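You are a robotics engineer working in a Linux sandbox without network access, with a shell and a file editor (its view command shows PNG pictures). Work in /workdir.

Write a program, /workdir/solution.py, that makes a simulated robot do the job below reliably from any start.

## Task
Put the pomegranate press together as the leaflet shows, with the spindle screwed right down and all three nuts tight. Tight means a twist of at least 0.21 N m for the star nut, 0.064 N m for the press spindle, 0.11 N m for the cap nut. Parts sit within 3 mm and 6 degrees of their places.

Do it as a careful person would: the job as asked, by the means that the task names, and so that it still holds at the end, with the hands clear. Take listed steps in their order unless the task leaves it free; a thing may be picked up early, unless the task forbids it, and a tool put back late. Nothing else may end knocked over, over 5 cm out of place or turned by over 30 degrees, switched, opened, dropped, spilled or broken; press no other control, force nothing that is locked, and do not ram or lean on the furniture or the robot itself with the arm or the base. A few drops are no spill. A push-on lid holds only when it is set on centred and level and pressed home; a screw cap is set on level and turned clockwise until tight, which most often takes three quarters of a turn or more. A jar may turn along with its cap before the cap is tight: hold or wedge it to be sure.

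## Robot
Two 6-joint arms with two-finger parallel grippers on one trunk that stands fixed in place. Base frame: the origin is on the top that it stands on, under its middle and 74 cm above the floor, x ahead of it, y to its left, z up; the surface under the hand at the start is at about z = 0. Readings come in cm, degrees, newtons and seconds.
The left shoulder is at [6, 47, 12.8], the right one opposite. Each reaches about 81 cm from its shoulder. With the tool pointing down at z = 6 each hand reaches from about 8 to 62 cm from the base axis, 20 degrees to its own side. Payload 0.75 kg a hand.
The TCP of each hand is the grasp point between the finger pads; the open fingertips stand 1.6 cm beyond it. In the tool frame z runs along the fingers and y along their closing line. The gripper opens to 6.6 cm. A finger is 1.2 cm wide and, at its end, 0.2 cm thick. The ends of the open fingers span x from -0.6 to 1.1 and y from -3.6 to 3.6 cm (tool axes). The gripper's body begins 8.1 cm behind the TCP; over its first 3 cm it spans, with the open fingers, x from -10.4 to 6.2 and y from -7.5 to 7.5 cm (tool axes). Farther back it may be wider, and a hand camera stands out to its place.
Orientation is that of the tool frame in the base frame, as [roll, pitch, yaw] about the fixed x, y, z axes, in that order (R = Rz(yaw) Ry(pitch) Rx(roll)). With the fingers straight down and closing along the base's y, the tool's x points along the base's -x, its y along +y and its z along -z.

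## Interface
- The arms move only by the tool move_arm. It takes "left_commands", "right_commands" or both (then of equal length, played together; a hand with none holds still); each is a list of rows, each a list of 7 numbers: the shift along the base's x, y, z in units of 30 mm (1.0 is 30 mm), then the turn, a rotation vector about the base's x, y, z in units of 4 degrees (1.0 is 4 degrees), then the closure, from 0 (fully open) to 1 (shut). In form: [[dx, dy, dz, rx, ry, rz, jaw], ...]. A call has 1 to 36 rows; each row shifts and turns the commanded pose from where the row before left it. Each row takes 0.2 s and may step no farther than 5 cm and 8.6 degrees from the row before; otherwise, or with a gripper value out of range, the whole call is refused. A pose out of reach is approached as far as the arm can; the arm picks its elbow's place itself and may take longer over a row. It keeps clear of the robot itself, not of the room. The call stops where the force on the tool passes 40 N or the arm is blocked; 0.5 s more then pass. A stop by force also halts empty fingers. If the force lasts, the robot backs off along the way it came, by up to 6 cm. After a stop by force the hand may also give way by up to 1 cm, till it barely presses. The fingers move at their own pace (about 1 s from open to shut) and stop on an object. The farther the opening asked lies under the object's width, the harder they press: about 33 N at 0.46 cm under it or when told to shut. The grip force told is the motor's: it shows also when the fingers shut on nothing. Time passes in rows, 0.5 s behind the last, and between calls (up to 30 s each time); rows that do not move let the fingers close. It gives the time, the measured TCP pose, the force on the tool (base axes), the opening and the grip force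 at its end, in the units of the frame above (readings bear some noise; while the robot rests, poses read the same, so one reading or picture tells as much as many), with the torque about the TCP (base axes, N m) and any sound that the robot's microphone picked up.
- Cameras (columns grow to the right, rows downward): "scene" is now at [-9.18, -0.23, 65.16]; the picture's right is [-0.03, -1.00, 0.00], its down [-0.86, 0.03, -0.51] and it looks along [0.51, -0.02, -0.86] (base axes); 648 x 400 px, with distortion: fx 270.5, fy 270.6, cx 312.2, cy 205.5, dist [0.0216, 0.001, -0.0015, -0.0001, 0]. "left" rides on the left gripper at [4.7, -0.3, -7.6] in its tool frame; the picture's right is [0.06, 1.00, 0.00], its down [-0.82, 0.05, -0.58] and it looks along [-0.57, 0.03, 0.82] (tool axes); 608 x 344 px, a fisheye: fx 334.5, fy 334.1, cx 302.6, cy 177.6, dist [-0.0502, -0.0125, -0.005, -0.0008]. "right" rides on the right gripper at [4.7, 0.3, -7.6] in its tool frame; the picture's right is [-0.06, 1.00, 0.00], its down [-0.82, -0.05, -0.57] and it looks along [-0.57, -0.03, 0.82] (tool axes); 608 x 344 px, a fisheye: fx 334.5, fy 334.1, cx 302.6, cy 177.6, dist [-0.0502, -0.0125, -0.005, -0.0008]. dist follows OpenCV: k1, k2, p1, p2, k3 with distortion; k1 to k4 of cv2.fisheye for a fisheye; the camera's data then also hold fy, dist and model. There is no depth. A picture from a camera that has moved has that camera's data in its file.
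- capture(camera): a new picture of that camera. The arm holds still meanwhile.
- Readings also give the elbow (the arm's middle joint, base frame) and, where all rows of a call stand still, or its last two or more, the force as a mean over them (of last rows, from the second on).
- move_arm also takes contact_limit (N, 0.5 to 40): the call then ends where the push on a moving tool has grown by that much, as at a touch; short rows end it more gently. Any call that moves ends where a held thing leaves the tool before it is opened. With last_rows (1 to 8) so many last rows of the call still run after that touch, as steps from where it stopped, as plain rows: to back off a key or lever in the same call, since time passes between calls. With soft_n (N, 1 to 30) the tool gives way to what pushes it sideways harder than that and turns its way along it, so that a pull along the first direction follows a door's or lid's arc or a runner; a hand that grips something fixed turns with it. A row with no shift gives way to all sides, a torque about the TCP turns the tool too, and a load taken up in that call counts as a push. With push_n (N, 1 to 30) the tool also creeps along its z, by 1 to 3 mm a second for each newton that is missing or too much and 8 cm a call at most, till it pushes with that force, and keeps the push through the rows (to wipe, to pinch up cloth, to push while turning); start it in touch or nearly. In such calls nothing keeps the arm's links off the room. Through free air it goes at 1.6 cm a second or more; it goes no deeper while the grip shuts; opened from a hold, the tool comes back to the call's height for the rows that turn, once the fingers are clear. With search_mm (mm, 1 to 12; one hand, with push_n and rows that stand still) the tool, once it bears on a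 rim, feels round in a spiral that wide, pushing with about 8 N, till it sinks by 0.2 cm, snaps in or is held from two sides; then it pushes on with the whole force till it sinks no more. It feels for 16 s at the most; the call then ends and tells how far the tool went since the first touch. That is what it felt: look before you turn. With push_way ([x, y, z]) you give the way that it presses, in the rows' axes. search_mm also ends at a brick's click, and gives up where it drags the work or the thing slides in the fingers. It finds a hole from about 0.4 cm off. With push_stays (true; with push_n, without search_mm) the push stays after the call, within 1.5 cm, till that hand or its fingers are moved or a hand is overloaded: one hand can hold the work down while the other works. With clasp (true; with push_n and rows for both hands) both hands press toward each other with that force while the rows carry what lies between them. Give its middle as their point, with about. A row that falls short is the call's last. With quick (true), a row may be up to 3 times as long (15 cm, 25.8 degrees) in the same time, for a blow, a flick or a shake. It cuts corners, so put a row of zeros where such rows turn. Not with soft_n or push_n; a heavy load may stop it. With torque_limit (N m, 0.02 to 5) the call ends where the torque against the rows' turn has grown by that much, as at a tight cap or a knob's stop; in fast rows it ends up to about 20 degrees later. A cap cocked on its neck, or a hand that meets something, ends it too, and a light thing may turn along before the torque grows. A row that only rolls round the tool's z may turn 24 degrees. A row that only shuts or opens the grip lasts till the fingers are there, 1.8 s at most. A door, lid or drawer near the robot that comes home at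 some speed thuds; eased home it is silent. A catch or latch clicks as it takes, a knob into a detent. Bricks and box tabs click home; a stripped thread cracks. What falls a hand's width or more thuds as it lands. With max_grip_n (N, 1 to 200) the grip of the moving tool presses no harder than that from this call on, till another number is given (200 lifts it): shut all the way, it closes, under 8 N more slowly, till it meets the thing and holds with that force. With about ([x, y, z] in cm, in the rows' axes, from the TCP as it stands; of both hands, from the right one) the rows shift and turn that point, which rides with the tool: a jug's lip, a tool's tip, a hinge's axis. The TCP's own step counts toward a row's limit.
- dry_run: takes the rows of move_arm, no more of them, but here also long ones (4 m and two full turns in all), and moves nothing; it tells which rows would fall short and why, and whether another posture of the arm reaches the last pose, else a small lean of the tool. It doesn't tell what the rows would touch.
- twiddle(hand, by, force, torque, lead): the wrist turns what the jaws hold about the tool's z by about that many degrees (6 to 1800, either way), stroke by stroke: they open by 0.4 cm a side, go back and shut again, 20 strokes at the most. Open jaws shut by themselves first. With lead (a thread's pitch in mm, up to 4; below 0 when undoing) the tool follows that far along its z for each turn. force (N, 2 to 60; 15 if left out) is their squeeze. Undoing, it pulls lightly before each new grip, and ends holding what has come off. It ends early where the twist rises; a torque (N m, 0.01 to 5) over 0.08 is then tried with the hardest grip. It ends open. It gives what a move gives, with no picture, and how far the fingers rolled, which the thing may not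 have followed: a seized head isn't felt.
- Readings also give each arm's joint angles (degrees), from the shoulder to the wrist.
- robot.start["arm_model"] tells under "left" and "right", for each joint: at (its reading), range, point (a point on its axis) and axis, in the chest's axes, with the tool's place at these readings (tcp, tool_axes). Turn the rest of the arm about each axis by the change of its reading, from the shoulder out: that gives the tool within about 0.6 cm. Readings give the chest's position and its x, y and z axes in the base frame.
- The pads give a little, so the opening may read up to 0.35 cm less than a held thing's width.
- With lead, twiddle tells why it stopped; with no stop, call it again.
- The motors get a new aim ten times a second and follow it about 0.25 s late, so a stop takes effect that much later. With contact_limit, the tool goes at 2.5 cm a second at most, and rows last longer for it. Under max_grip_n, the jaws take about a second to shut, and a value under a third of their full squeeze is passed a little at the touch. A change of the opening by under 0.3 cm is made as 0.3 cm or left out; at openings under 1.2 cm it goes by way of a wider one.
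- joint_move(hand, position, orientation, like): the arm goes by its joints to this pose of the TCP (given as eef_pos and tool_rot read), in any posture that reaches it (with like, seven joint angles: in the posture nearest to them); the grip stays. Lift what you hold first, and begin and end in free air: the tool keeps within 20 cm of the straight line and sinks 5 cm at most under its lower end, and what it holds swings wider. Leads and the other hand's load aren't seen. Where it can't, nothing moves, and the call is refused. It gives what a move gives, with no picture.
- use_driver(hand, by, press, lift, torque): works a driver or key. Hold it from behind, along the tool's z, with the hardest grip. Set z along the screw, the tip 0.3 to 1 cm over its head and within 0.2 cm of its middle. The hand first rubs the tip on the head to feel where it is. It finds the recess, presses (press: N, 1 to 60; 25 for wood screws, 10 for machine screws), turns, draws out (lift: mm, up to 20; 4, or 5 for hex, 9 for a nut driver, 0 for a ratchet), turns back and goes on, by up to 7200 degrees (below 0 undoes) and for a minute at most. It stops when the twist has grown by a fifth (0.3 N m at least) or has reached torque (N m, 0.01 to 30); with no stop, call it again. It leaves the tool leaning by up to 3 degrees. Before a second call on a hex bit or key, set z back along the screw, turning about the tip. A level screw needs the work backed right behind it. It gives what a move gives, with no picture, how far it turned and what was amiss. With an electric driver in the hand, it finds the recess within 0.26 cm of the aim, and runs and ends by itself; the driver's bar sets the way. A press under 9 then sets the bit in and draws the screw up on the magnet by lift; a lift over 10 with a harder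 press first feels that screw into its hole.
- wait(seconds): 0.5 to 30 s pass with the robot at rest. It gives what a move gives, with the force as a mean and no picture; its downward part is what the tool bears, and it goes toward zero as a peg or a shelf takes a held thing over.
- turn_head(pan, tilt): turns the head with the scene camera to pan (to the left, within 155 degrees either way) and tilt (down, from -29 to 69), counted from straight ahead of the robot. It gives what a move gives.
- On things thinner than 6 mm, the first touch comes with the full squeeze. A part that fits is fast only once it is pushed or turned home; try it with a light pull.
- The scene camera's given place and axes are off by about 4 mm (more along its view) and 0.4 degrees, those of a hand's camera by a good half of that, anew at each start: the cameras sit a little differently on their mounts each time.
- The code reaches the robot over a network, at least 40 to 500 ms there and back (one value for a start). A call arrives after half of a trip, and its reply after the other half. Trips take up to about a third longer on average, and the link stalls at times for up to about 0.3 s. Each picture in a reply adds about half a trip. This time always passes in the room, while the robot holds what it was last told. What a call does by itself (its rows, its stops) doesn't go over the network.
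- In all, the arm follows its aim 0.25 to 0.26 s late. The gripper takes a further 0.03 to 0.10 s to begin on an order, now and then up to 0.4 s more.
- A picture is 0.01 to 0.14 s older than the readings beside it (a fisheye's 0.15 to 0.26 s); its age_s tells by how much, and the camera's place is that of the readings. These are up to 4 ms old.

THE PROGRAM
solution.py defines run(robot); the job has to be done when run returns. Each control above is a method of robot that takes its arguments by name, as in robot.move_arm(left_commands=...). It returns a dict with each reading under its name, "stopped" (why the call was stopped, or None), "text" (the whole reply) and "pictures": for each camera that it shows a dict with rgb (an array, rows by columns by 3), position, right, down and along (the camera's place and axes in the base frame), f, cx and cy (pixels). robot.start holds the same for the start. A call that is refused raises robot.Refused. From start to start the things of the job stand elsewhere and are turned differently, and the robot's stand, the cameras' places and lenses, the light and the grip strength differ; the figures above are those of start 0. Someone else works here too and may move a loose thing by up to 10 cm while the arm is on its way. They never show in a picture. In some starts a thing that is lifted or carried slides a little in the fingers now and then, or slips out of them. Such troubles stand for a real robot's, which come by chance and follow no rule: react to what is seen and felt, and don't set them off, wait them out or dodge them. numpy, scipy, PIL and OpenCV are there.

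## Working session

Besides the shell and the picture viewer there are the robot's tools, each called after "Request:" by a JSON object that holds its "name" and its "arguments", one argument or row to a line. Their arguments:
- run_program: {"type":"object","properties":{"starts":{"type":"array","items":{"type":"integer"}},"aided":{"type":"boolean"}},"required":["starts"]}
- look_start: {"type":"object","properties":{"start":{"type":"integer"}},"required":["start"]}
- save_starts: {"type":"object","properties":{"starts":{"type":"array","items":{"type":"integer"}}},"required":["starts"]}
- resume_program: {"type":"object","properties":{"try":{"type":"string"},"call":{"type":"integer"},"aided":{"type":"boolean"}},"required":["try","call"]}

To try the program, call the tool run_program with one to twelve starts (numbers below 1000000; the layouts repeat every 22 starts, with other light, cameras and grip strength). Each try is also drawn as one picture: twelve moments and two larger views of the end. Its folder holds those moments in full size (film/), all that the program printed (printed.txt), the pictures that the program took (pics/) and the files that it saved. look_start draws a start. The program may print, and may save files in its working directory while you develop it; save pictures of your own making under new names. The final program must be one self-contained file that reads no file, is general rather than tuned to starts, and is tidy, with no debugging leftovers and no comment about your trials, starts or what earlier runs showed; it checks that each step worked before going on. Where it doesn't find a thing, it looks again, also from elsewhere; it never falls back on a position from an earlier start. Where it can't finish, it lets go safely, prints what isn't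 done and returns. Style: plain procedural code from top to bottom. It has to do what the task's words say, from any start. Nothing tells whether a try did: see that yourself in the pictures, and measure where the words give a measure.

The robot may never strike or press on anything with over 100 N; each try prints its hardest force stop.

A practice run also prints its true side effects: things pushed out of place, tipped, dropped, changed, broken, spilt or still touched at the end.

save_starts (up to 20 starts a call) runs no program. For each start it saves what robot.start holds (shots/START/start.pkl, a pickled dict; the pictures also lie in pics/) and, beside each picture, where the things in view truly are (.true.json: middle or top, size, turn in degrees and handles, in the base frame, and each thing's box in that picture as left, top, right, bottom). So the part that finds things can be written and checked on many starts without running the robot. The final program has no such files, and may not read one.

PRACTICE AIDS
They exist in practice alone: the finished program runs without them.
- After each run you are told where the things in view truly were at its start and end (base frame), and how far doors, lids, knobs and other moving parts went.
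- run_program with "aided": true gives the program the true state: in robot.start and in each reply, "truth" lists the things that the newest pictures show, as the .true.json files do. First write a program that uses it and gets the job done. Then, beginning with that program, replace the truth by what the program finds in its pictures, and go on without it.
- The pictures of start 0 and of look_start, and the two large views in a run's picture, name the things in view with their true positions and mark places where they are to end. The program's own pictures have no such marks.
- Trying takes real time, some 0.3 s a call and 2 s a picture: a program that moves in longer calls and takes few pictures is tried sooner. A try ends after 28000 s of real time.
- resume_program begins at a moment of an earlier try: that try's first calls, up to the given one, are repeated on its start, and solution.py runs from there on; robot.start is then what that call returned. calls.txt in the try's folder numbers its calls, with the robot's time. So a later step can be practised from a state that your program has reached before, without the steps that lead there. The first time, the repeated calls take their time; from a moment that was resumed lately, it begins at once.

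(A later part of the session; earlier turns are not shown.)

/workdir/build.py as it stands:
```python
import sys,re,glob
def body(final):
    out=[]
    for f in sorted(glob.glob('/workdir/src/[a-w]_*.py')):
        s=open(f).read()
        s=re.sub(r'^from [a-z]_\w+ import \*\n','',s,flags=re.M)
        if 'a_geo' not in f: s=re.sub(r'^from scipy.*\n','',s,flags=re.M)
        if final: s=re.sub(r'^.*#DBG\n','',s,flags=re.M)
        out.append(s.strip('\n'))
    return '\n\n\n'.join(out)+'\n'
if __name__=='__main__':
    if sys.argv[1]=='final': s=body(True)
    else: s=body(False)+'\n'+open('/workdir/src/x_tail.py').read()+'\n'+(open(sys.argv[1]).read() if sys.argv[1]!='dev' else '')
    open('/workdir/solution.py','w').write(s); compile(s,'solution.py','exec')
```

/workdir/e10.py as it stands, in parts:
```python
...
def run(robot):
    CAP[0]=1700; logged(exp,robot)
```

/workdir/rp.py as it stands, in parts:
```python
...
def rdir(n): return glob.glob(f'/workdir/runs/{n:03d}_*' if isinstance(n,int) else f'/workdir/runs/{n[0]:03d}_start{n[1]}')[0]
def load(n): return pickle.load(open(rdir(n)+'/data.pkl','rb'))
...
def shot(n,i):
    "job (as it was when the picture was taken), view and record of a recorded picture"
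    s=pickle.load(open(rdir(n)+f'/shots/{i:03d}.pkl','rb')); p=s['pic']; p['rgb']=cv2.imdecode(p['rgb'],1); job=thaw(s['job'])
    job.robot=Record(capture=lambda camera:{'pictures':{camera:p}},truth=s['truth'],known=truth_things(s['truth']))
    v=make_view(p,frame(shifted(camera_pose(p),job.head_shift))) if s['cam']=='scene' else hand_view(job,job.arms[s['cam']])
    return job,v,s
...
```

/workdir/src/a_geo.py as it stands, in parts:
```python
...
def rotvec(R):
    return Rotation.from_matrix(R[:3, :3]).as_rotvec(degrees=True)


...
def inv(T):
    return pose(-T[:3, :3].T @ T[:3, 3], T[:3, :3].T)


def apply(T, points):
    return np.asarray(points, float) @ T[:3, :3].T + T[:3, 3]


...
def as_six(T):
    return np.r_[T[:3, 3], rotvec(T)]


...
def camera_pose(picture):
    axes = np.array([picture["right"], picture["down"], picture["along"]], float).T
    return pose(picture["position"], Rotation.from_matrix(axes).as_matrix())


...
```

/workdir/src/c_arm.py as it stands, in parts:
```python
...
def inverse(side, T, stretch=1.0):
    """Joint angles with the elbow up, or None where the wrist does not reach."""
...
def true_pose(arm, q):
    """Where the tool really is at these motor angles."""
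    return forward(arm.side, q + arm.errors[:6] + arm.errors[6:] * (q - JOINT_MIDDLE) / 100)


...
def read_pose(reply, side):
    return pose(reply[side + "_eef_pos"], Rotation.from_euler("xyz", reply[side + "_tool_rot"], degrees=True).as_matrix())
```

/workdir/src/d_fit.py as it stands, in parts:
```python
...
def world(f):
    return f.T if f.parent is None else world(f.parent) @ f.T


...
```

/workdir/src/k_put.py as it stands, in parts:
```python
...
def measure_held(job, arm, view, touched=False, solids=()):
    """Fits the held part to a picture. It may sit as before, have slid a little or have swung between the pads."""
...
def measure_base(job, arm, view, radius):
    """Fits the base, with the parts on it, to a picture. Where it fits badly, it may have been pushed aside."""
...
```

```bash
cd /workdir; cat > q23.py <<'E'
from rp import *
import sys,io,contextlib
def seq(run,ids):
    first=None
    for i in ids:
        with contextlib.redirect_stdout(io.StringIO()):
            job,v,s=shot(run,i); arm=job.arms['right']; th=arm.load
            if th is None: continue
            measure_held(job,arm,v); b=measure_base(job,arm,v,0.25); measure_base(job,arm,v,0.25)
        tip=apply(th.holder.T,(*th.seat[:2],19)); w=world(th)[:3,3]
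        if first is None: first=tip,arm.q
        print(run[1],i,'tip',tip-first[0],'part-tip',w-tip,'f',s['state']['right_force'],'q',arm.q-first[1],round(b,2))
seq((33,195),range(87,111)); seq((33,180),range(95,113))
E
python q23.py
```

```text
195 87 tip [0. 0. 0.] part-tip [-0.22  0.25  1.7 ] f [2.3, 5.3, 3.0] q [0. 0. 0. 0. 0. 0.] 0.39
195 88 tip [ 0.   -0.05  0.02] part-tip [0.08 0.27 0.61] f [1.7, 3.7, 1.3] q [-0.32 -0.07  2.21 -0.09 -2.22 -0.21] 0.38
195 89 tip [ 0.02 -0.06  0.  ] part-tip [0.1  0.18 0.  ] f [0.3, -0.5, 10.6] q [-0.26  0.45  2.63 -0.42 -2.26 -0.14] 0.4
195 90 tip [ 0.01 -0.05  0.  ] part-tip [0.2  0.32 1.81] f [-0.3, -3.6, -4.2] q [-0.19  1.01 -1.69 -0.65  1.37 -0.13] 0.4
195 91 tip [-0.   -0.02  0.01] part-tip [0.11 0.39 0.41] f [0.0, 2.1, -0.6] q [-0.31  0.45  1.87 -0.02 -2.16 -0.13] 0.39
195 92 tip [-0.01 -0.07 -0.  ] part-tip [0.06 0.21 0.01] f [-2.6, -6.6, 4.9] q [-0.15  0.89  2.01 -0.42 -1.54 -0.07] 0.41
195 93 tip [ 0.04 -0.1   0.01] part-tip [0.1  0.48 2.02] f [-2.2, -4.7, -3.4] q [-0.09  1.42 -2.71 -0.58  2.19 -0.1 ] 0.4
195 94 tip [ 0.03 -0.01  0.01] part-tip [0.06 0.13 0.71] f [-0.3, -0.5, -1.4] q [-0.38 -0.18  2.23 -0.07 -2.06 -0.24] 0.37
195 95 tip [ 0.04 -0.06 -0.01] part-tip [ 0.07  0.28 -0.  ] f [-1.2, -3.6, 9.3] q [-0.25  0.82  2.12 -0.3  -1.92 -0.23] 0.41
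195 96 tip [ 0.02 -0.05  0.01] part-tip [0.11 0.36 1.66] f [-1.2, -2.9, -2.4] q [-0.13  1.29 -1.85 -0.54  1.64 -0.2 ] 0.39
195 97 tip [ 0.01 -0.06 -0.01] part-tip [0.02 0.27 0.55] f [1.6, 4.2, 0.8] q [-0.26  0.03  2.2  -0.1  -2.1  -0.17] 0.38
195 98 tip [-0.   -0.09 -0.01] part-tip [ 0.04  0.25 -0.07] f [-0.8, 1.1, 11.4] q [-0.05  1.39  1.33 -0.63 -0.76 -0.28] 0.4
195 99 tip [-0.01 -0.05 -0.02] part-tip [0.09 0.38 1.86] f [0.3, 0.0, -0.4] q [ 0.02  1.83 -3.02 -0.74  2.83 -0.29] 0.38
195 100 tip [ 0.02 -0.06  0.01] part-tip [0.11 0.27 0.49] f [-0.6, -0.6, -2.2] q [-0.36  0.13  2.1  -0.18 -2.04 -0.4 ] 0.39
195 101 tip [ 0.01 -0.08  0.  ] part-tip [ 0.09  0.28 -0.07] f [-0.5, -3.9, 5.7] q [-0.23  1.33  1.39 -0.4  -1.   -0.17] 0.41
195 102 tip [ 0.03 -0.07  0.03] part-tip [0.1  0.56 1.72] f [0.7, 1.2, -0.3] q [-0.09  2.12 -3.32 -0.48  2.75 -0.19] 0.4
195 103 tip [ 0.01 -0.06  0.01] part-tip [0.12 0.16 0.65] f [0.0, 0.8, -1.3] q [-0.4  -0.55  2.8  -0.2  -2.63 -0.47] 0.39
195 104 tip [ 0.01 -0.07  0.01] part-tip [ 0.    0.05 -0.52] f [-3.4, -10.9, 2.6] q [-0.11  1.36  2.2  -0.65 -1.11 -0.17] 0.42
195 105 tip [ 0.02 -0.03  0.  ] part-tip [0.04 0.23 2.01] f [-2.3, -4.3, -2.6] q [-0.01  2.01 -3.61 -0.74  3.76 -0.26] 0.39
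195 106 tip [-0.02  0.    0.01] part-tip [0.04 0.3  0.63] f [1.1, 3.8, 2.1] q [-0.21 -0.04  2.08 -0.15 -2.21 -0.24] 0.38
195 107 tip [ 0.   -0.08  0.01] part-tip [ 0.01  0.05 -0.65] f [-1.4, -4.3, 4.6] q [-0.17  0.91  3.13 -0.55 -2.13  0.18] 0.42
195 108 tip [ 0.   -0.01  0.02] part-tip [0.01 0.11 2.05] f [-1.5, -1.1, -0.5] q [-0.02  1.22 -2.54 -0.69  2.84  0.21] 0.37
195 109 tip [-0.   -0.08 -0.01] part-tip [-0.06  0.26  0.52] f [-0.5, -1.9, -1.9] q [-0.14 -0.22  2.59 -0.19 -2.36  0.2 ] 0.38
195 110 tip [ 0.03 -0.07  0.  ] part-tip [ 0.02  0.06 -0.95] f [0.3, 0.4, 3.3] q [ 0.06  1.16  3.34 -1.09 -2.31  0.47] 0.42
180 95 tip [0. 0. 0.] part-tip [ 0.02 -0.06  1.59] f [1.3, 2.5, 0.5] q [0. 0. 0. 0. 0. 0.] 0.37
180 96 tip [-0.03  0.   -0.01] part-tip [ 0.06 -0.13  0.47] f [1.1, 1.1, 0.8] q [ 0.01 -3.06  7.2  -0.13 -6.54 -0.01] 0.37
180 97 tip [-0.01  0.02 -0.03] part-tip [ 0.11 -0.16 -0.  ] f [1.3, 1.4, 12.1] q [-0.3  -2.51  7.27  0.41 -6.49 -0.13] 0.45
180 98 tip [-0.02  0.03  0.01] part-tip [ 0.1  -0.29  1.79] f [3.2, 6.5, 3.1] q [-0.38 -1.97  2.88  0.42 -2.56 -0.14] 0.37
180 99 tip [-0.04  0.01 -0.01] part-tip [ 0.16 -0.19  0.61] f [3.0, 3.8, 2.0] q [-0.08 -3.19  7.19 -0.19 -6.64  0.17] 0.37
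180 100 tip [ 0.02  0.08 -0.02] part-tip [ 0.09 -0.29 -0.  ] f [-4.6, -5.5, 3.7] q [-0.33 -2.94  8.    0.37 -7.15  0.3 ] 0.43
180 101 tip [-0.03  0.03 -0.01] part-tip [ 0.06 -0.47  1.64] f [-2.8, -3.5, -2.8] q [-0.44 -2.74  4.5   0.41 -3.64  0.2 ] 0.36
180 102 tip [-0.    0.04 -0.02] part-tip [ 0.24 -0.07  0.51] f [2.8, 4.0, 0.7] q [-0.09 -2.67  6.6  -0.13 -6.5   0.55] 0.39
180 103 tip [-0.04  0.06 -0.03] part-tip [ 0.12 -0.15  0.02] f [0.2, -1.4, 11.7] q [-0.09 -2.39  7.1   0.09 -6.44  0.55] 0.4
180 104 tip [-0.01  0.04  0.01] part-tip [-0.04 -0.35  2.05] f [-3.5, -4.1, -3.9] q [-0.11 -2.19  2.79  0.07 -2.28  0.56] 0.37
180 105 tip [-0.02 -0.   -0.05] part-tip [ 0.18 -0.09  0.65] f [0.8, 1.8, 0.2] q [-0.   -2.74  6.53 -0.25 -6.2   0.69] 0.36
180 106 tip [ 0.03  0.11 -0.02] part-tip [ 0.04 -0.34  0.04] f [-2.6, -2.6, 7.7] q [-0.2  -2.6   7.45  0.16 -6.47  0.68] 0.42
180 107 tip [0.02 0.01 0.01] part-tip [-0.09 -0.48  1.93] f [1.8, 2.7, 1.8] q [-0.26 -2.61  3.75  0.17 -2.78  0.67] 0.39
180 108 tip [-0.02  0.05 -0.  ] part-tip [-0.04 -0.25  0.6 ] f [-0.6, -1.5, -1.4] q [ 0.06 -3.24  7.38 -0.12 -6.45  0.95] 0.37
180 109 tip [-0.04  0.1  -0.03] part-tip [ 0.05 -0.03 -0.72] f [-2.1, -1.2, 0.8] q [ 0.   -1.56  7.25  0.32 -6.56  0.97] 0.39
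180 110 tip [ 0.03 -0.02 -0.  ] part-tip [-0.03 -0.15  1.77] f [-1.9, -3.5, -2.5] q [-0.15 -1.18  1.76  0.32 -1.5   0.94] 0.37
180 111 tip [-0.04  0.03 -0.01] part-tip [ 0.22 -0.17  0.56] f [-0.3, 0.7, -0.6] q [-0.06 -2.94  7.   -0.24 -6.59  0.98] 0.37
180 112 tip [ 0.01  0.08 -0.03] part-tip [ 0.15 -0.17  0.05] f [-3.6, -3.7, 5.0] q [-0.02 -2.11  6.66 -0.22 -6.12  1.07] 0.42
```

```bash
cd /workdir; cat > q24.py <<'E'
from rp import *
run=(33,195); D=load(run)['log']
for i in (88,89,91,92,94,95):
    job,v,s=shot(run,i); arm=job.arms['right']; c=s['call']
    print(i,'call',c,'pic q',arm.q,'hand',arm.hand.T[:3,3])
    for k in range(c-4,c):
        n,kw,r=D[k]
        if 'right_eef_pos' in r: q=inverse('right',read_pose(r,'right'),np.inf); print('    ',k+1,n,len(kw.get('right_commands',[])),r['time'],q,true_pose(arm,q)[:3,3],r['right_force'])
E
python q24.py
```

```text
88 call 382 pic q [ 69.83  18.29  68.94  -3.59  92.35 -47.74] hand [21.69 -4.72 20.93]
     379 move_arm 29 1083.7 [ 70.11  17.95  67.27  -3.4   94.49 -47.61] [21.33 -4.88 22.06] [2.3, 5.3, 3.0]
     381 move_arm 7 1086.8 [ 69.76  17.88  69.64  -3.45  92.1  -47.83] [21.63 -4.91 20.88] [1.7, 3.7, 1.3]
89 call 387 pic q [ 69.9   18.81  69.35  -3.92  92.31 -47.68] hand [21.73 -4.79 20.3 ]
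     384 move_arm 5 1091.3 [ 69.76  18.22  70.12  -3.54  91.63 -47.8 ] [21.68 -4.87 20.36] [0.6, -0.5, -1.9]
     385 move_arm 5 1093.1 [ 69.81  17.86  70.12  -3.6   91.79 -47.77] [21.63 -4.96 20.65] [0.5, 0.2, -0.8]
     386 move_arm 35 1101.0 [ 69.83  18.37  70.07  -3.71  92.1  -47.75] [21.64 -4.99 20.28] [0.3, -0.5, 10.6]
91 call 391 pic q [ 69.85  18.81  68.59  -3.52  92.41 -47.67] hand [21.72 -4.55 20.7 ]
     388 move_arm 8 1104.0 [ 69.89  18.94  65.72  -4.    95.72 -47.76] [21.76 -4.82 22.08] [-0.3, -3.6, -4.2]
     390 move_arm 7 1107.0 [ 69.8   18.38  69.22  -3.39  92.23 -47.79] [21.64 -4.74 20.7 ] [0.0, 2.1, -0.6]
92 call 399 pic q [ 70.01  19.25  68.73  -3.92  93.03 -47.61] hand [21.66 -4.75 20.28]
     396 move_arm 36 1123.1 [ 69.92  18.65  69.64  -4.07  92.47 -47.4 ] [21.71 -4.96 20.28] [-1.7, -6.4, -2.7]
     397 move_arm 36 1131.2 [ 69.91  18.75  69.44  -3.78  92.43 -47.48] [21.65 -4.84 20.3 ] [-0.5, -3.6, 4.1]
     398 move_arm 19 1135.9 [ 69.89  18.89  69.31  -3.73  92.91 -47.72] [21.62 -4.94 20.26] [-2.6, -6.6, 4.9]
94 call 403 pic q [ 69.78  18.18  68.95  -3.57  92.51 -47.77] hand [21.7  -4.81 21.01]
     400 move_arm 7 1138.7 [ 70.01  19.43  64.6   -3.94  96.58 -47.68] [21.69 -4.67 22.28] [-2.2, -4.7, -3.4]
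     402 move_arm 7 1141.7 [ 69.73  17.68  69.76  -3.39  92.25 -47.86] [21.59 -5.02 20.97] [-0.3, -0.5, -1.4]
95 call 409 pic q [ 69.91  19.18  68.84  -3.8   92.66 -47.77] hand [21.72 -4.68 20.28]
     406 move_arm 5 1147.9 [ 69.76  18.16  69.72  -3.55  92.24 -47.82] [21.65 -4.95 20.62] [1.5, 3.4, 1.7]
     407 move_arm 36 1156.0 [ 69.92  18.59  69.75  -3.78  92.42 -47.48] [21.61 -4.95 20.26] [-2.5, -3.3, 5.2]
     408 move_arm 36 1164.0 [ 69.9   18.77  69.5   -3.65  92.48 -47.79] [21.61 -4.86 20.26] [-1.2, -3.6, 9.3]
```

```bash
cd /workdir; cat > q25.py <<'E'
from rp import *
for r in (32,33):
  for d in sorted(glob.glob(f'runs/{r:03d}_start*')):
    X={'right':[],'left':[]}
    for f in sorted(glob.glob(d+'/shots/*.pkl'))[::2]:
        s=pickle.load(open(f,'rb'))
        if s['cam']=='scene': continue
        j=pickle.loads(s['job']); a=j.arms[s['cam']]
        X[s['cam']].append(as_six(inv(read_pose(s['state'],s['cam']))@camera_pose(s['pic'])@inv(a.told_mount)))
    R=np.array(X['right']); print(d[-3:],len(R),R.mean(0).round(3).tolist(),R.std(0).round(3).tolist(), np.mean(X['left'],0).round(2).tolist() if X['left'] else '')
E
python q25.py; grep -n "def read_pose" -A6 src/c_arm.py; grep -n "def camera_pose" -A4 src/a_geo.py
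```

```text
163 59 [-0.021, 0.08, -0.029, 0.095, -0.068, 0.009] [0.095, 0.089, 0.026, 0.064, 0.067, 0.034] 
165 83 [-0.009, 0.088, 0.042, -0.072, 0.041, -0.004] [0.066, 0.083, 0.026, 0.076, 0.083, 0.041] [-0.0, -0.04, 0.01, -0.02, 0.04, 0.04]
166 82 [0.063, -0.042, 0.004, -0.016, 0.106, -0.048] [0.074, 0.063, 0.03, 0.071, 0.067, 0.04] [-0.02, 0.01, 0.04, -0.04, 0.02, 0.06]
167 109 [0.037, -0.123, 0.02, 0.024, -0.019, -0.013] [0.075, 0.081, 0.054, 0.049, 0.056, 0.036] [0.02, 0.02, 0.03, -0.05, 0.01, -0.03]
168 80 [0.047, 0.063, 0.018, 0.07, 0.127, 0.028] [0.07, 0.064, 0.026, 0.101, 0.099, 0.04] [0.02, -0.02, 0.02, -0.06, -0.01, -0.05]
169 88 [-0.076, -0.083, 0.008, 0.041, -0.028, 0.025] [0.079, 0.092, 0.022, 0.091, 0.088, 0.035] [-0.01, 0.03, -0.02, 0.03, 0.03, 0.01]
170 80 [0.023, -0.082, -0.007, 0.077, -0.009, 0.056] [0.088, 0.095, 0.028, 0.058, 0.061, 0.043] [-0.01, -0.02, -0.02, -0.02, -0.04, 0.05]
171 84 [0.017, -0.135, 0.029, 0.05, 0.053, 0.009] [0.091, 0.101, 0.028, 0.056, 0.064, 0.046] [-0.0, -0.01, 0.0, 0.06, 0.01, 0.04]
172 85 [0.067, 0.077, 0.002, 0.039, 0.0, 0.046] [0.095, 0.081, 0.026, 0.056, 0.049, 0.037] [0.01, -0.03, -0.01, 0.01, -0.04, -0.04]
173 98 [-0.006, -0.052, 0.019, 0.01, -0.014, -0.014] [0.076, 0.07, 0.031, 0.038, 0.04, 0.036] [-0.01, 0.02, 0.0, 0.05, -0.02, -0.03]
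174 127 [-0.087, 0.014, -0.002, -0.025, -0.063, -0.011] [0.075, 0.072, 0.027, 0.049, 0.053, 0.033] [-0.03, 0.03, 0.02, 0.05, 0.03, -0.02]
175 80 [0.082, -0.063, -0.002, 0.015, -0.026, 0.011] [0.078, 0.094, 0.023, 0.046, 0.048, 0.034] [-0.04, -0.02, -0.01, -0.0, -0.04, -0.02]
176 65 [-0.04, -0.026, -0.004, 0.053, 0.031, 0.032] [0.068, 0.054, 0.023, 0.038, 0.054, 0.035] [-0.01, 0.05, 0.03, 0.01, 0.04, 0.05]
177 63 [-0.067, -0.076, 0.011, 0.007, 0.034, -0.028] [0.059, 0.066, 0.019, 0.049, 0.046, 0.034] [-0.03, 0.01, 0.0, 0.02, 0.0, 0.03]
178 57 [0.046, 0.085, 0.021, 0.0, -0.045, 0.028] [0.081, 0.1, 0.018, 0.035, 0.038, 0.036] [0.02, 0.0, -0.01, 0.01, 0.0, 0.06]
179 53 [-0.066, -0.039, 0.007, -0.042, -0.046, -0.012] [0.073, 0.095, 0.029, 0.076, 0.096, 0.038] 
180 63 [0.036, 0.083, 0.001, -0.063, -0.033, 0.041] [0.083, 0.046, 0.018, 0.051, 0.034, 0.03] [-0.01, -0.04, -0.01, -0.08, -0.09, 0.03]
181 62 [0.005, -0.088, -0.005, 0.13, -0.012, 0.042] [0.06, 0.091, 0.024, 0.087, 0.073, 0.031] [-0.06, -0.04, 0.01, 0.05, 0.12, -0.02]
182 51 [-0.038, -0.037, -0.021, -0.012, -0.022, 0.018] [0.057, 0.055, 0.021, 0.047, 0.059, 0.033] [-0.02, 0.03, 0.03, 0.03, 0.03, -0.03]
184 49 [-0.032, 0.058, -0.053, 0.038, -0.013, 0.051] [0.099, 0.07, 0.022, 0.066, 0.059, 0.03] [0.04, -0.01, -0.05, 0.06, -0.13, -0.02]
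187 52 [0.086, 0.038, -0.028, -0.033, -0.021, 0.043] [0.053, 0.078, 0.018, 0.026, 0.045, 0.026] 
189 69 [-0.035, -0.033, 0.018, -0.014, 0.054, -0.026] [0.07, 0.075, 0.037, 0.081, 0.069, 0.032] [0.0, 0.06, 0.03, -0.03, 0.06, 0.0]
195 68 [-0.002, -0.08, -0.025, 0.058, 0.034, 0.054] [0.093, 0.07, 0.02, 0.08, 0.056, 0.05] 
197 58 [0.051, -0.142, 0.0, 0.051, -0.076, -0.017] [0.074, 0.091, 0.019, 0.066, 0.092, 0.04] [-0.06, 0.01, -0.0, 0.09, -0.07, -0.03]
65:def read_pose(reply, side):
66-    return pose(reply[side + "_eef_pos"], Rotation.from_euler("xyz", reply[side + "_tool_rot"], degrees=True).as_matrix())
104:def camera_pose(picture):
105-    axes = np.array([picture["right"], picture["down"], picture["along"]], float).T
106-    return pose(picture["position"], Rotation.from_matrix(axes).as_matrix())
107-
108-
```

```bash
cd /workdir; cat > q26.py <<'E'
from rp import *
d=rdir((32,171))
for f in sorted(glob.glob(d+'/shots/*.pkl'))[:150:2]:
    s=pickle.load(open(f,'rb'))
    if s['cam']!='right': continue
    j=pickle.loads(s['job']); a=j.arms[s['cam']]; T=read_pose(s['state'],s['cam']); C=camera_pose(s['pic'])@inv(a.told_mount)
    print(f[-7:-4],as_six(inv(T)@C)[:3],'world',(C-T)[:3,3],'gap',s['state']['right_finger_gap'],'pos',T[:3,3].round(0),'q',inverse('right',T,np.inf).round(0),a.load and a.load.name)
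E
python q26.py; cat src/c_arm.py | sed -n 1,64p
```

```text
002 [ 0.03 -0.02  0.  ] world [-0.04 -0.01 -0.  ] gap 4.8 pos [ 27. -54.  27.] q [-18. -26. 107.   0.  99.  -0.] None
004 [ 0.15 -0.06 -0.03] world [-0.11  0.11 -0.06] gap 6.6 pos [26. -0.  9.] q [ 76.  48.  46. -27. 105. 141.] None
006 [ 0.07 -0.33  0.08] world [ 0.11  0.32 -0.02] gap 6.6 pos [ 50. -22.  18.] q [  24.   32.   54.   16.   96. -146.] None
008 [ 0.09 -0.04  0.04] world [-0.09  0.04 -0.03] gap 6.6 pos [ 24. -10.  24.] q [ 60.   2.  87.   8.  77. 101.] None
010 [-0.06 -0.17  0.09] world [ 0.15  0.13 -0.02] gap 6.6 pos [ 37. -36.  13.] q [   2.   -5.  122.   36.   64. -122.] None
012 [ 0.15 -0.12  0.03] world [-0.14  0.12 -0.05] gap 6.6 pos [ 53. -18.  10.] q [ 32.  33.  68.  -1.  67. 107.] None
014 [ 0.18 -0.07  0.02] world [-0.11  0.16 -0.02] gap 6.6 pos [ 55. -23.   3.] q [ 26.  44.  59.   0.  76. 101.] None
016 [ 0.16 -0.24  0.06] world [ 0.01  0.29 -0.06] gap 4.65 pos [ 27. -14.   6.] q [  58.   12.  108.   -0.   58. -153.] cup
018 [ 0.16 -0.27  0.04] world [-0.    0.32 -0.03] gap 6.15 pos [ 27. -15.   8.] q [  58.   10.  106.   -0.   63. -153.] None
020 [-0.09 -0.09  0.03] world [ 0.12 -0.03 -0.03] gap 6.6 pos [ 46. -18.   4.] q [36. 32. 79.  0. 69.  5.] None
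022 [ 0.12 -0.05  0.03] world [-0.1   0.08 -0.03] gap 5.16 pos [ 27. -15.  10.] q [ 57.   9. 103.   0.  67. 116.] catcher
024 [ 0.13 -0.06  0.04] world [-0.12  0.09 -0.04] gap 5.16 pos [ 27. -15.   7.] q [ 57.  11. 107.   0.  61. 116.] catcher
038 [-0.06 -0.06 -0.  ] world [ 0.08 -0.02  0.02] gap 6.56 pos [15. -4.  9.] q [ 84.  19.  92. -13.  69.  57.] None
040 [ 0.01 -0.03  0.04] world [ 0.01 -0.03 -0.04] gap 2.28 pos [24.  3.  2.] q [ 77.  39.  73. -21.  64.  85.] None
042 [-0.04 -0.08  0.02] world [ 0.08 -0.04 -0.01] gap 0.29 pos [ 33. -23.  25.] q [ 44. -13. 103.  -4.  70.  14.] pan
044 [-0.06 -0.05  0.04] world [ 0.08 -0.   -0.01] gap 0.28 pos [ 33. -11.  21.] q [57.  7. 87. -9. 70. 26.] pan
046 [-0.04 -0.06  0.06] world [ 0.08 -0.02 -0.04] gap 1.68 pos [ 33. -11.  12.] q [ 57.   9. 103. -12.  50.  30.] None
048 [-0.1  -0.12  0.04] world [ 0.16  0.02 -0.04] gap 1.68 pos [ 24. -18.  13.] q [ 57.  -1. 112.   0.  68.   0.] None
054 [-0.02 -0.02 -0.  ] world [ 0.02 -0.02  0.  ] gap 6.6 pos [23. -1.  4.] q [69. 32. 81.  0. 67. 69.] None
056 [-0.06 -0.28  0.02] world [ 0.15  0.24 -0.01] gap 5.36 pos [ 35. -14.  12.] q [ 48.  17.  89.  -0.  72. -88.] disc
058 [-0.02 -0.29  0.06] world [ 0.19  0.22 -0.05] gap 5.36 pos [ 35. -14.   9.] q [ 48.  19.  91.   0.  69. -88.] disc
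060 [-0.12 -0.23  0.01] world [ 0.19  0.17 -0.  ] gap 6.56 pos [ 15. -12.  12.] q [ 75.   4. 107.   0.  68. -30.] None
062 [-0.09 -0.23  0.02] world [ 0.2   0.15 -0.01] gap 2.23 pos [11. -7.  5.] q [ 83.  15. 105.   0.  59. -23.] None
064 [-0.11 -0.15  0.03] world [ 0.18  0.03 -0.03] gap 0.3 pos [ 33. -13.  13.] q [ 51.  16.  86.   0.  77. -10.] basket
066 [-0.12 -0.14 -0.01] world [0.18 0.03 0.01] gap 1.59 pos [ 33. -13.  15.] q [51. 16. 84.  0. 80. -9.] None
068 [ 0.01 -0.29  0.03] world [ 0.08  0.28 -0.03] gap 3.6 pos [17.  8.  8.] q [ 78.  46.  46.   0.  87. -87.] None
070 [ 0.09 -0.3   0.04] world [ 0.    0.32 -0.03] gap 1.45 pos [ 35. -15.  20.] q [  48.   14.   78.   -0.   87. -149.] plunger
072 [ 0.11 -0.31  0.02] world [ 0.01  0.33 -0.01] gap 1.45 pos [ 35. -15.  13.] q [  48.   16.   87.   -0.   76. -148.] plunger
074 [-0.07 -0.25  0.03] world [ 0.2   0.17 -0.03] gap 6.54 pos [ 53. -35.  15.] q [  14.   26.   69.    0.   85. -101.] None
076 [-0.08 -0.28  0.03] world [ 0.23  0.19 -0.02] gap 3.55 pos [ 51. -30.   6.] q [ 21.  28.  82.   1.  69. -93.] None
078 [ 0.17 -0.09  0.01] world [-0.09  0.17 -0.01] gap 1.45 pos [35. -8. 25.] q [ 53.  29.  44.   0. 107. 142.] tube 1
080 [ 0.06 -0.03  0.03] world [-0.06  0.02 -0.03] gap 6.6 pos [ 47. -32.  13.] q [20. 16. 87.  0. 75. 56.] None
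082 [ 0.09 -0.05  0.02] world [-0.1   0.01 -0.02] gap 3.6 pos [ 50. -35.   9.] q [15. 23. 85.  0. 71. 50.] None
084 [-0.07 -0.23  0.01] world [ 0.2   0.13 -0.  ] gap 1.47 pos [ 36. -21.  28.] q [ 41.   7.  72.  -0. 100. -65.] tube 2
086 [-0.1  -0.23  0.01] world [ 0.22  0.11 -0.  ] gap 6.6 pos [ 35. -46.  12.] q [  3. -10. 123.   1.  66. -90.] None
088 [-0.09 -0.22  0.02] world [ 0.21  0.1  -0.02] gap 5.2 pos [ 35. -39.   2.] q [ 16.   4. 129.  -0.  47. -77.] None
090 [ 0.18 -0.15  0.05] world [-0.15  0.18 -0.05] gap 3.17 pos [42. -9. 23.] q [ 47.  45.  20.   0. 115. 137.] bar
092 [ 0.16 -0.11  0.01] world [-0.11  0.16 -0.01] gap 3.17 pos [ 35. -15.  21.] q [ 47.  14.  75.   1.  90. 136.] bar
094 [ 0.18 -0.13  0.06] world [-0.13  0.18 -0.05] gap 3.17 pos [ 47. -18.  24.] q [ 35.  33.  38.   1. 109. 124.] bar
096 [ 0.18 -0.11  0.  ] world [-0.11  0.18 -0.01] gap 3.17 pos [ 35. -15.  20.] q [ 48.  18.  71.  -2.  95. 138.] bar
098 [ 0.13 -0.12  0.01] world [-0.12  0.13 -0.02] gap 4.56 pos [ 35. -15.  21.] q [ 49.  16.  72.  -2.  94. 138.] None
100 [ 0.02 -0.29  0.06] world [ 0.17  0.24 -0.06] gap 2.77 pos [ 49. -46.   5.] q [  -3.   32.   81.   11.   84. -151.] None
102 [ 0.   -0.11  0.04] world [ 0.1  -0.04 -0.04] gap 1.39 pos [35. -8. 23.] q [52. 11. 79.  3. 69. -9.] washer 1
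104 [-0.09 -0.09  0.02] world [0.12 0.04 0.01] gap 1.39 pos [35. -8. 22.] q [53. 12. 78.  1. 69. -8.] washer 1
106 [-0.07 -0.15  0.08] world [ 0.18  0.   -0.05] gap 1.39 pos [35. -8. 20.] q [52. 13. 81.  2. 67. -8.] washer 1
108 [-0.07 -0.14  0.08] world [ 0.17  0.01 -0.05] gap 2.79 pos [35. -8. 23.] q [52. 11. 78.  2. 69. -7.] None
110 [ 0.06 -0.04 -0.  ] world [-0.07 -0.01 -0.  ] gap 2.79 pos [ 48. -50.   5.] q [ -5.  19. 100.   1.  60.  15.] None
112 [-0.03 -0.07  0.03] world [ 0.05 -0.05 -0.03] gap 1.48 pos [ 36. -21.  22.] q [40.  6. 83.  0. 90. 25.] washer 2
114 [-0.05 -0.03  0.03] world [ 0.05 -0.02 -0.03] gap 1.48 pos [ 36. -21.  20.] q [40.  8. 86.  0. 88. 25.] washer 2
116 [-0.07 -0.06  0.01] world [ 0.08 -0.04 -0.01] gap 2.78 pos [ 36. -21.  22.] q [40.  6. 83.  0. 89. 25.] None
118 [ 0.15 -0.09  0.01] world [-0.14  0.11 -0.01] gap 4.58 pos [ 42. -32.   4.] q [ 23.  14. 108.   0.  57.  93.] None
120 [ 0.16 -0.16  0.01] world [-0.16  0.16 -0.01] gap 3.01 pos [35. -8. 22.] q [ 53.  27.  52.  -0. 100. 143.] star 1
122 [ 0.18 -0.11  0.02] world [-0.11  0.18 -0.02] gap 4.41 pos [35. -8. 24.] q [ 53.  28.  48.  -0. 104. 143.] None
124 [-0.02 -0.03 -0.01] world [ 0.02 -0.03  0.01] gap 4.41 pos [35. -8. 21.] q [53. 26. 57.  0. 96. 52.] None
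126 [-0.01 -0.01  0.01] world [ 0.02 -0.01 -0.01] gap 4.51 pos [35. -8. 20.] q [53. 27. 57. -0. 96. 53.] None
128 [-0.03 -0.01  0.03] world [ 0.03 -0.01 -0.03] gap 4.54 pos [35. -8. 21.] q [53. 26. 58.  0. 96. 52.] None
130 [ 0.01 -0.29  0.06] world [ 0.16  0.24 -0.06] gap 6.6 pos [ 41. -31.   6.] q [  16.   19.   99.   16.   75. -135.] None
132 [ 0.09 -0.24  0.09] world [-0.15  0.21 -0.06] gap 6.6 pos [ 34. -28.   6.] q [ 24.  -9. 148.  89.  16.  53.] None
134 [ 0.11 -0.21  0.06] world [-0.14  0.2  -0.02] gap 4.6 pos [ 35. -28.   2.] q [ 26.   5. 131.  25.  31. 121.] None
136 [ 0.05 -0.32  0.04] world [ 0.1   0.31 -0.03] gap 6.6 pos [ 41. -32.   6.] q [  23.   12.  108.    0.   59. -147.] None
138 [ 0.17 -0.21  0.02] world [-0.1   0.25 -0.02] gap 4.6 pos [ 39. -31.   2.] q [ 26.  13. 116.   1.  51. 145.] None
140 [-0.03 -0.29  0.02] world [ 0.17  0.23 -0.01] gap 3.01 pos [ 35. -21.  21.] q [ 41.   5.  86.  -0.  88. -96.] star 2
142 [-0.01 -0.03  0.04] world [ 0.01 -0.03 -0.04] gap 4.42 pos [ 36. -21.  23.] q [41.  6. 83. -0. 91. 39.] None
144 [ 0.02 -0.05  0.09] world [-0.02 -0.05 -0.09] gap 4.47 pos [ 35. -22.  23.] q [41.  5. 83. -1. 93. 39.] None
146 [ 0.01 -0.03  0.02] world [-0.02 -0.03 -0.02] gap 4.5 pos [ 35. -22.  23.] q [40.  4. 84.  1. 90. 52.] None
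148 [ 0.02 -0.29  0.04] world [ 0.22  0.19 -0.04] gap 4.0 pos [ 51. -41.  11.] q [  -6.   41.   60.   33.  109. -132.] None
from a_geo import *
# ---------------------------------------------------------------- arm geometry

UPPER_ARM, FOREARM, WRIST_TO_TCP, CRANK = 30.594, 30.0, 19.97, 11.25
SHOULDER = {"left": np.array([6.0, 47.0, 12.8]), "right": np.array([6.0, -47.0, 12.8])}
JOINT_LOW = np.array([-165.0, -98, 5, -120, 6, -170])
JOINT_HIGH = np.array([165.0, 66, 172, 120, 123.5, 170])
JOINT_MIDDLE = np.array([0.0, 0, 90, 0, 85, 0])


def nod(degrees):
    c, s = np.cos(np.radians(degrees)), np.sin(np.radians(degrees))
    return np.array([[c, 0, s, 0], [0, 1, 0, 0], [-s, 0, c, 0], [0, 0, 0, 1.0]])


def arm_links(side, q):
    """Frames of the upper arm, the forearm and the tool."""
    upper = pose(SHOULDER[side]) @ spin(q[0]) @ nod(q[1] + CRANK)
    fore = upper @ pose(UP * UPPER_ARM) @ nod(q[2] - CRANK)
    return upper, fore, fore @ pose(UP * FOREARM) @ spin(q[3]) @ nod(q[4]) @ spin(q[5]) @ pose(UP * WRIST_TO_TCP)


def forward(side, q):
    return arm_links(side, q)[2]


def inverse(side, T, stretch=1.0):
    """Joint angles with the elbow up, or None where the wrist does not reach."""
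    wrist = T[:3, 3] - T[:3, 2] * WRIST_TO_TCP - SHOULDER[side]
    cosine = (wrist @ wrist - UPPER_ARM ** 2 - FOREARM ** 2) / (2 * UPPER_ARM * FOREARM)
    if abs(cosine) > stretch:
        return None
    bend = np.arccos(np.clip(cosine, -1, 1))
    rise = np.arctan2(norm(wrist[:2]), wrist[2]) - np.arctan2(FOREARM * np.sin(bend), UPPER_ARM + FOREARM * cosine)
    waist, rise, bend = bearing(wrist), np.degrees(rise), np.degrees(bend)
    M = (spin(waist) @ nod(rise + bend)).T @ T
    return np.array([waist, rise - CRANK, bend + CRANK, bearing(M[:2, 2]), tilt_of(M), bearing((-M[2, 0], M[2, 1]))])


def within_limits(q, margin=0.0):
    return q is not None and bool(np.all(q > JOINT_LOW + margin) and np.all(q < JOINT_HIGH - margin))


def true_pose(arm, q):
    """Where the tool really is at these motor angles."""
    return forward(arm.side, q + arm.errors[:6] + arm.errors[6:] * (q - JOINT_MIDDLE) / 100)


def hand_pose(arm):
    return true_pose(arm, arm.q)


def motor_angles(arm, T):
    q = inverse(arm.side, T)
    if q is None:
        return None
    return JOINT_MIDDLE + (q - arm.errors[:6] - JOINT_MIDDLE) / (1 + arm.errors[6:] / 100)


def tool_pose(point, azimuth, lean=0.0):
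    """Fingers down, camera facing the azimuth; a lean swings the fingertips that way."""
    return flat(*point, azimuth) @ nod(180 - lean)
```

```bash
cd /workdir; cat > q27.py <<'E'
from rp import *
np.set_printoptions(precision=3)
for run in [(32,171),(32,163),(32,167),(33,195),(33,197),(32,174)]:
    d=rdir(run); A=[];y=[];F=[];rot_=[]
    for f in sorted(glob.glob(d+'/shots/*.pkl')):
        s=pickle.load(open(f,'rb'))
        if s['cam']!='right': continue
        T=read_pose(s['state'],'right'); C=camera_pose(s['pic'])
        A.append(np.c_[T[:3,:3],np.eye(3)]); y.append(C[:3,3]-T[:3,3]); rot_.append(rotvec(inv(T)@C))
        ja=np.array(s['state']['right_joint angles']); F.append((ja,T,C))
    j=pickle.loads(s['job']); a=j.arms['right']
    x=np.linalg.lstsq(np.vstack(A),np.concatenate(y),rcond=None)[0]; r=(np.vstack(A)@x-np.concatenate(y)).reshape(-1,3)
    print(run,'M',x[:3],'b',x[3:],'res',r.std(0),'told',a.told_mount[:3,3],'fitted',a.mount[:3,3],'rot sd',np.std(rot_,0),'mountrot',rotvec(inv(a.told_mount)@a.mount))
    q=np.array([inverse('right',T,np.inf) for ja,T,C in F]); ja=np.array([f[0] for f in F])
    for k in range(1): print('   ja',ja[5],'q',q[5])
    sg=np.array([np.sign(np.corrcoef(ja[:,k],q[:,k])[0,1]) for k in range(ja.shape[1]) if k<6]) if ja.shape[1]==6 else None
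E
python q27.py
```

```text
(32, 171) M [ 4.707  0.281 -7.572] b [ 0.03   0.139 -0.089] res [0.019 0.017 0.02 ] told [ 4.689  0.442 -7.497] fitted [ 4.605  0.358 -7.851] rot sd [0.072 0.066 0.046] mountrot [-0.02   0.035  0.141]
   ja [  23.8   32.4    0.    53.6   15.9   95.8 -146. ] q [  23.81    32.371   53.638   15.959   95.83  -145.904]
(32, 163) M [ 4.7    0.281 -7.569] b [-0.055 -0.125 -0.081] res [0.019 0.014 0.028] told [ 4.739  0.174 -7.476] fitted [ 4.693  0.088 -7.428] rot sd [0.074 0.08  0.041] mountrot [ 0.036 -0.141 -0.198]
   ja [  24.3   33.8    0.    48.    13.6   96.4 -145.3] q [  24.263   33.686   48.097   13.655   96.395 -145.245]
(32, 167) M [ 4.703  0.282 -7.568] b [ 0.098  0.089 -0.073] res [0.018 0.019 0.037] told [ 4.592  0.379 -7.52 ] fitted [ 4.666  0.428 -7.196] rot sd [0.061 0.049 0.033] mountrot [-0.056 -0.14  -0.068]
   ja [ 35.2 -18.7   0.  139.2  33.2  36.9 -43.1] q [ 35.206 -18.757 139.257  33.344  36.793 -43.088]
(33, 195) M [ 4.704  0.282 -7.565] b [-0.037  0.109 -0.058] res [0.017 0.018 0.021] told [ 4.726  0.388 -7.486] fitted [ 4.685  0.368 -7.636] rot sd [0.081 0.074 0.049] mountrot [ 0.024 -0.145  0.084]
   ja [  33.1   36.1    0.    45.1   14.1   98.6 -143.5] q [  33.088   36.018   45.131   14.168   98.639 -143.443]
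(33, 197) M [ 4.698  0.281 -7.586] b [ 0.015  0.11  -0.08 ] res [0.015 0.015 0.016] told [ 4.675  0.415 -7.52 ] fitted [ 4.709  0.422 -7.739] rot sd [0.087 0.093 0.048] mountrot [ 0.152 -0.069  0.027]
   ja [  27.7   30.6    0.    55.2    4.2  111.6 -114.6] q [  27.635   30.537   55.304    4.31   111.618 -114.578]
(32, 174) M [ 4.702  0.281 -7.565] b [-0.116  0.035 -0.066] res [0.018 0.018 0.027] told [ 4.824  0.31  -7.489] fitted [ 4.423  0.145 -6.996] rot sd [0.059 0.058 0.041] mountrot [ 0.162 -0.246  0.084]
   ja [  30.7   47.5    0.    31.1   15.7  100.7 -134.8] q [  30.749   47.595   31.008   15.761  100.815 -134.749]
```

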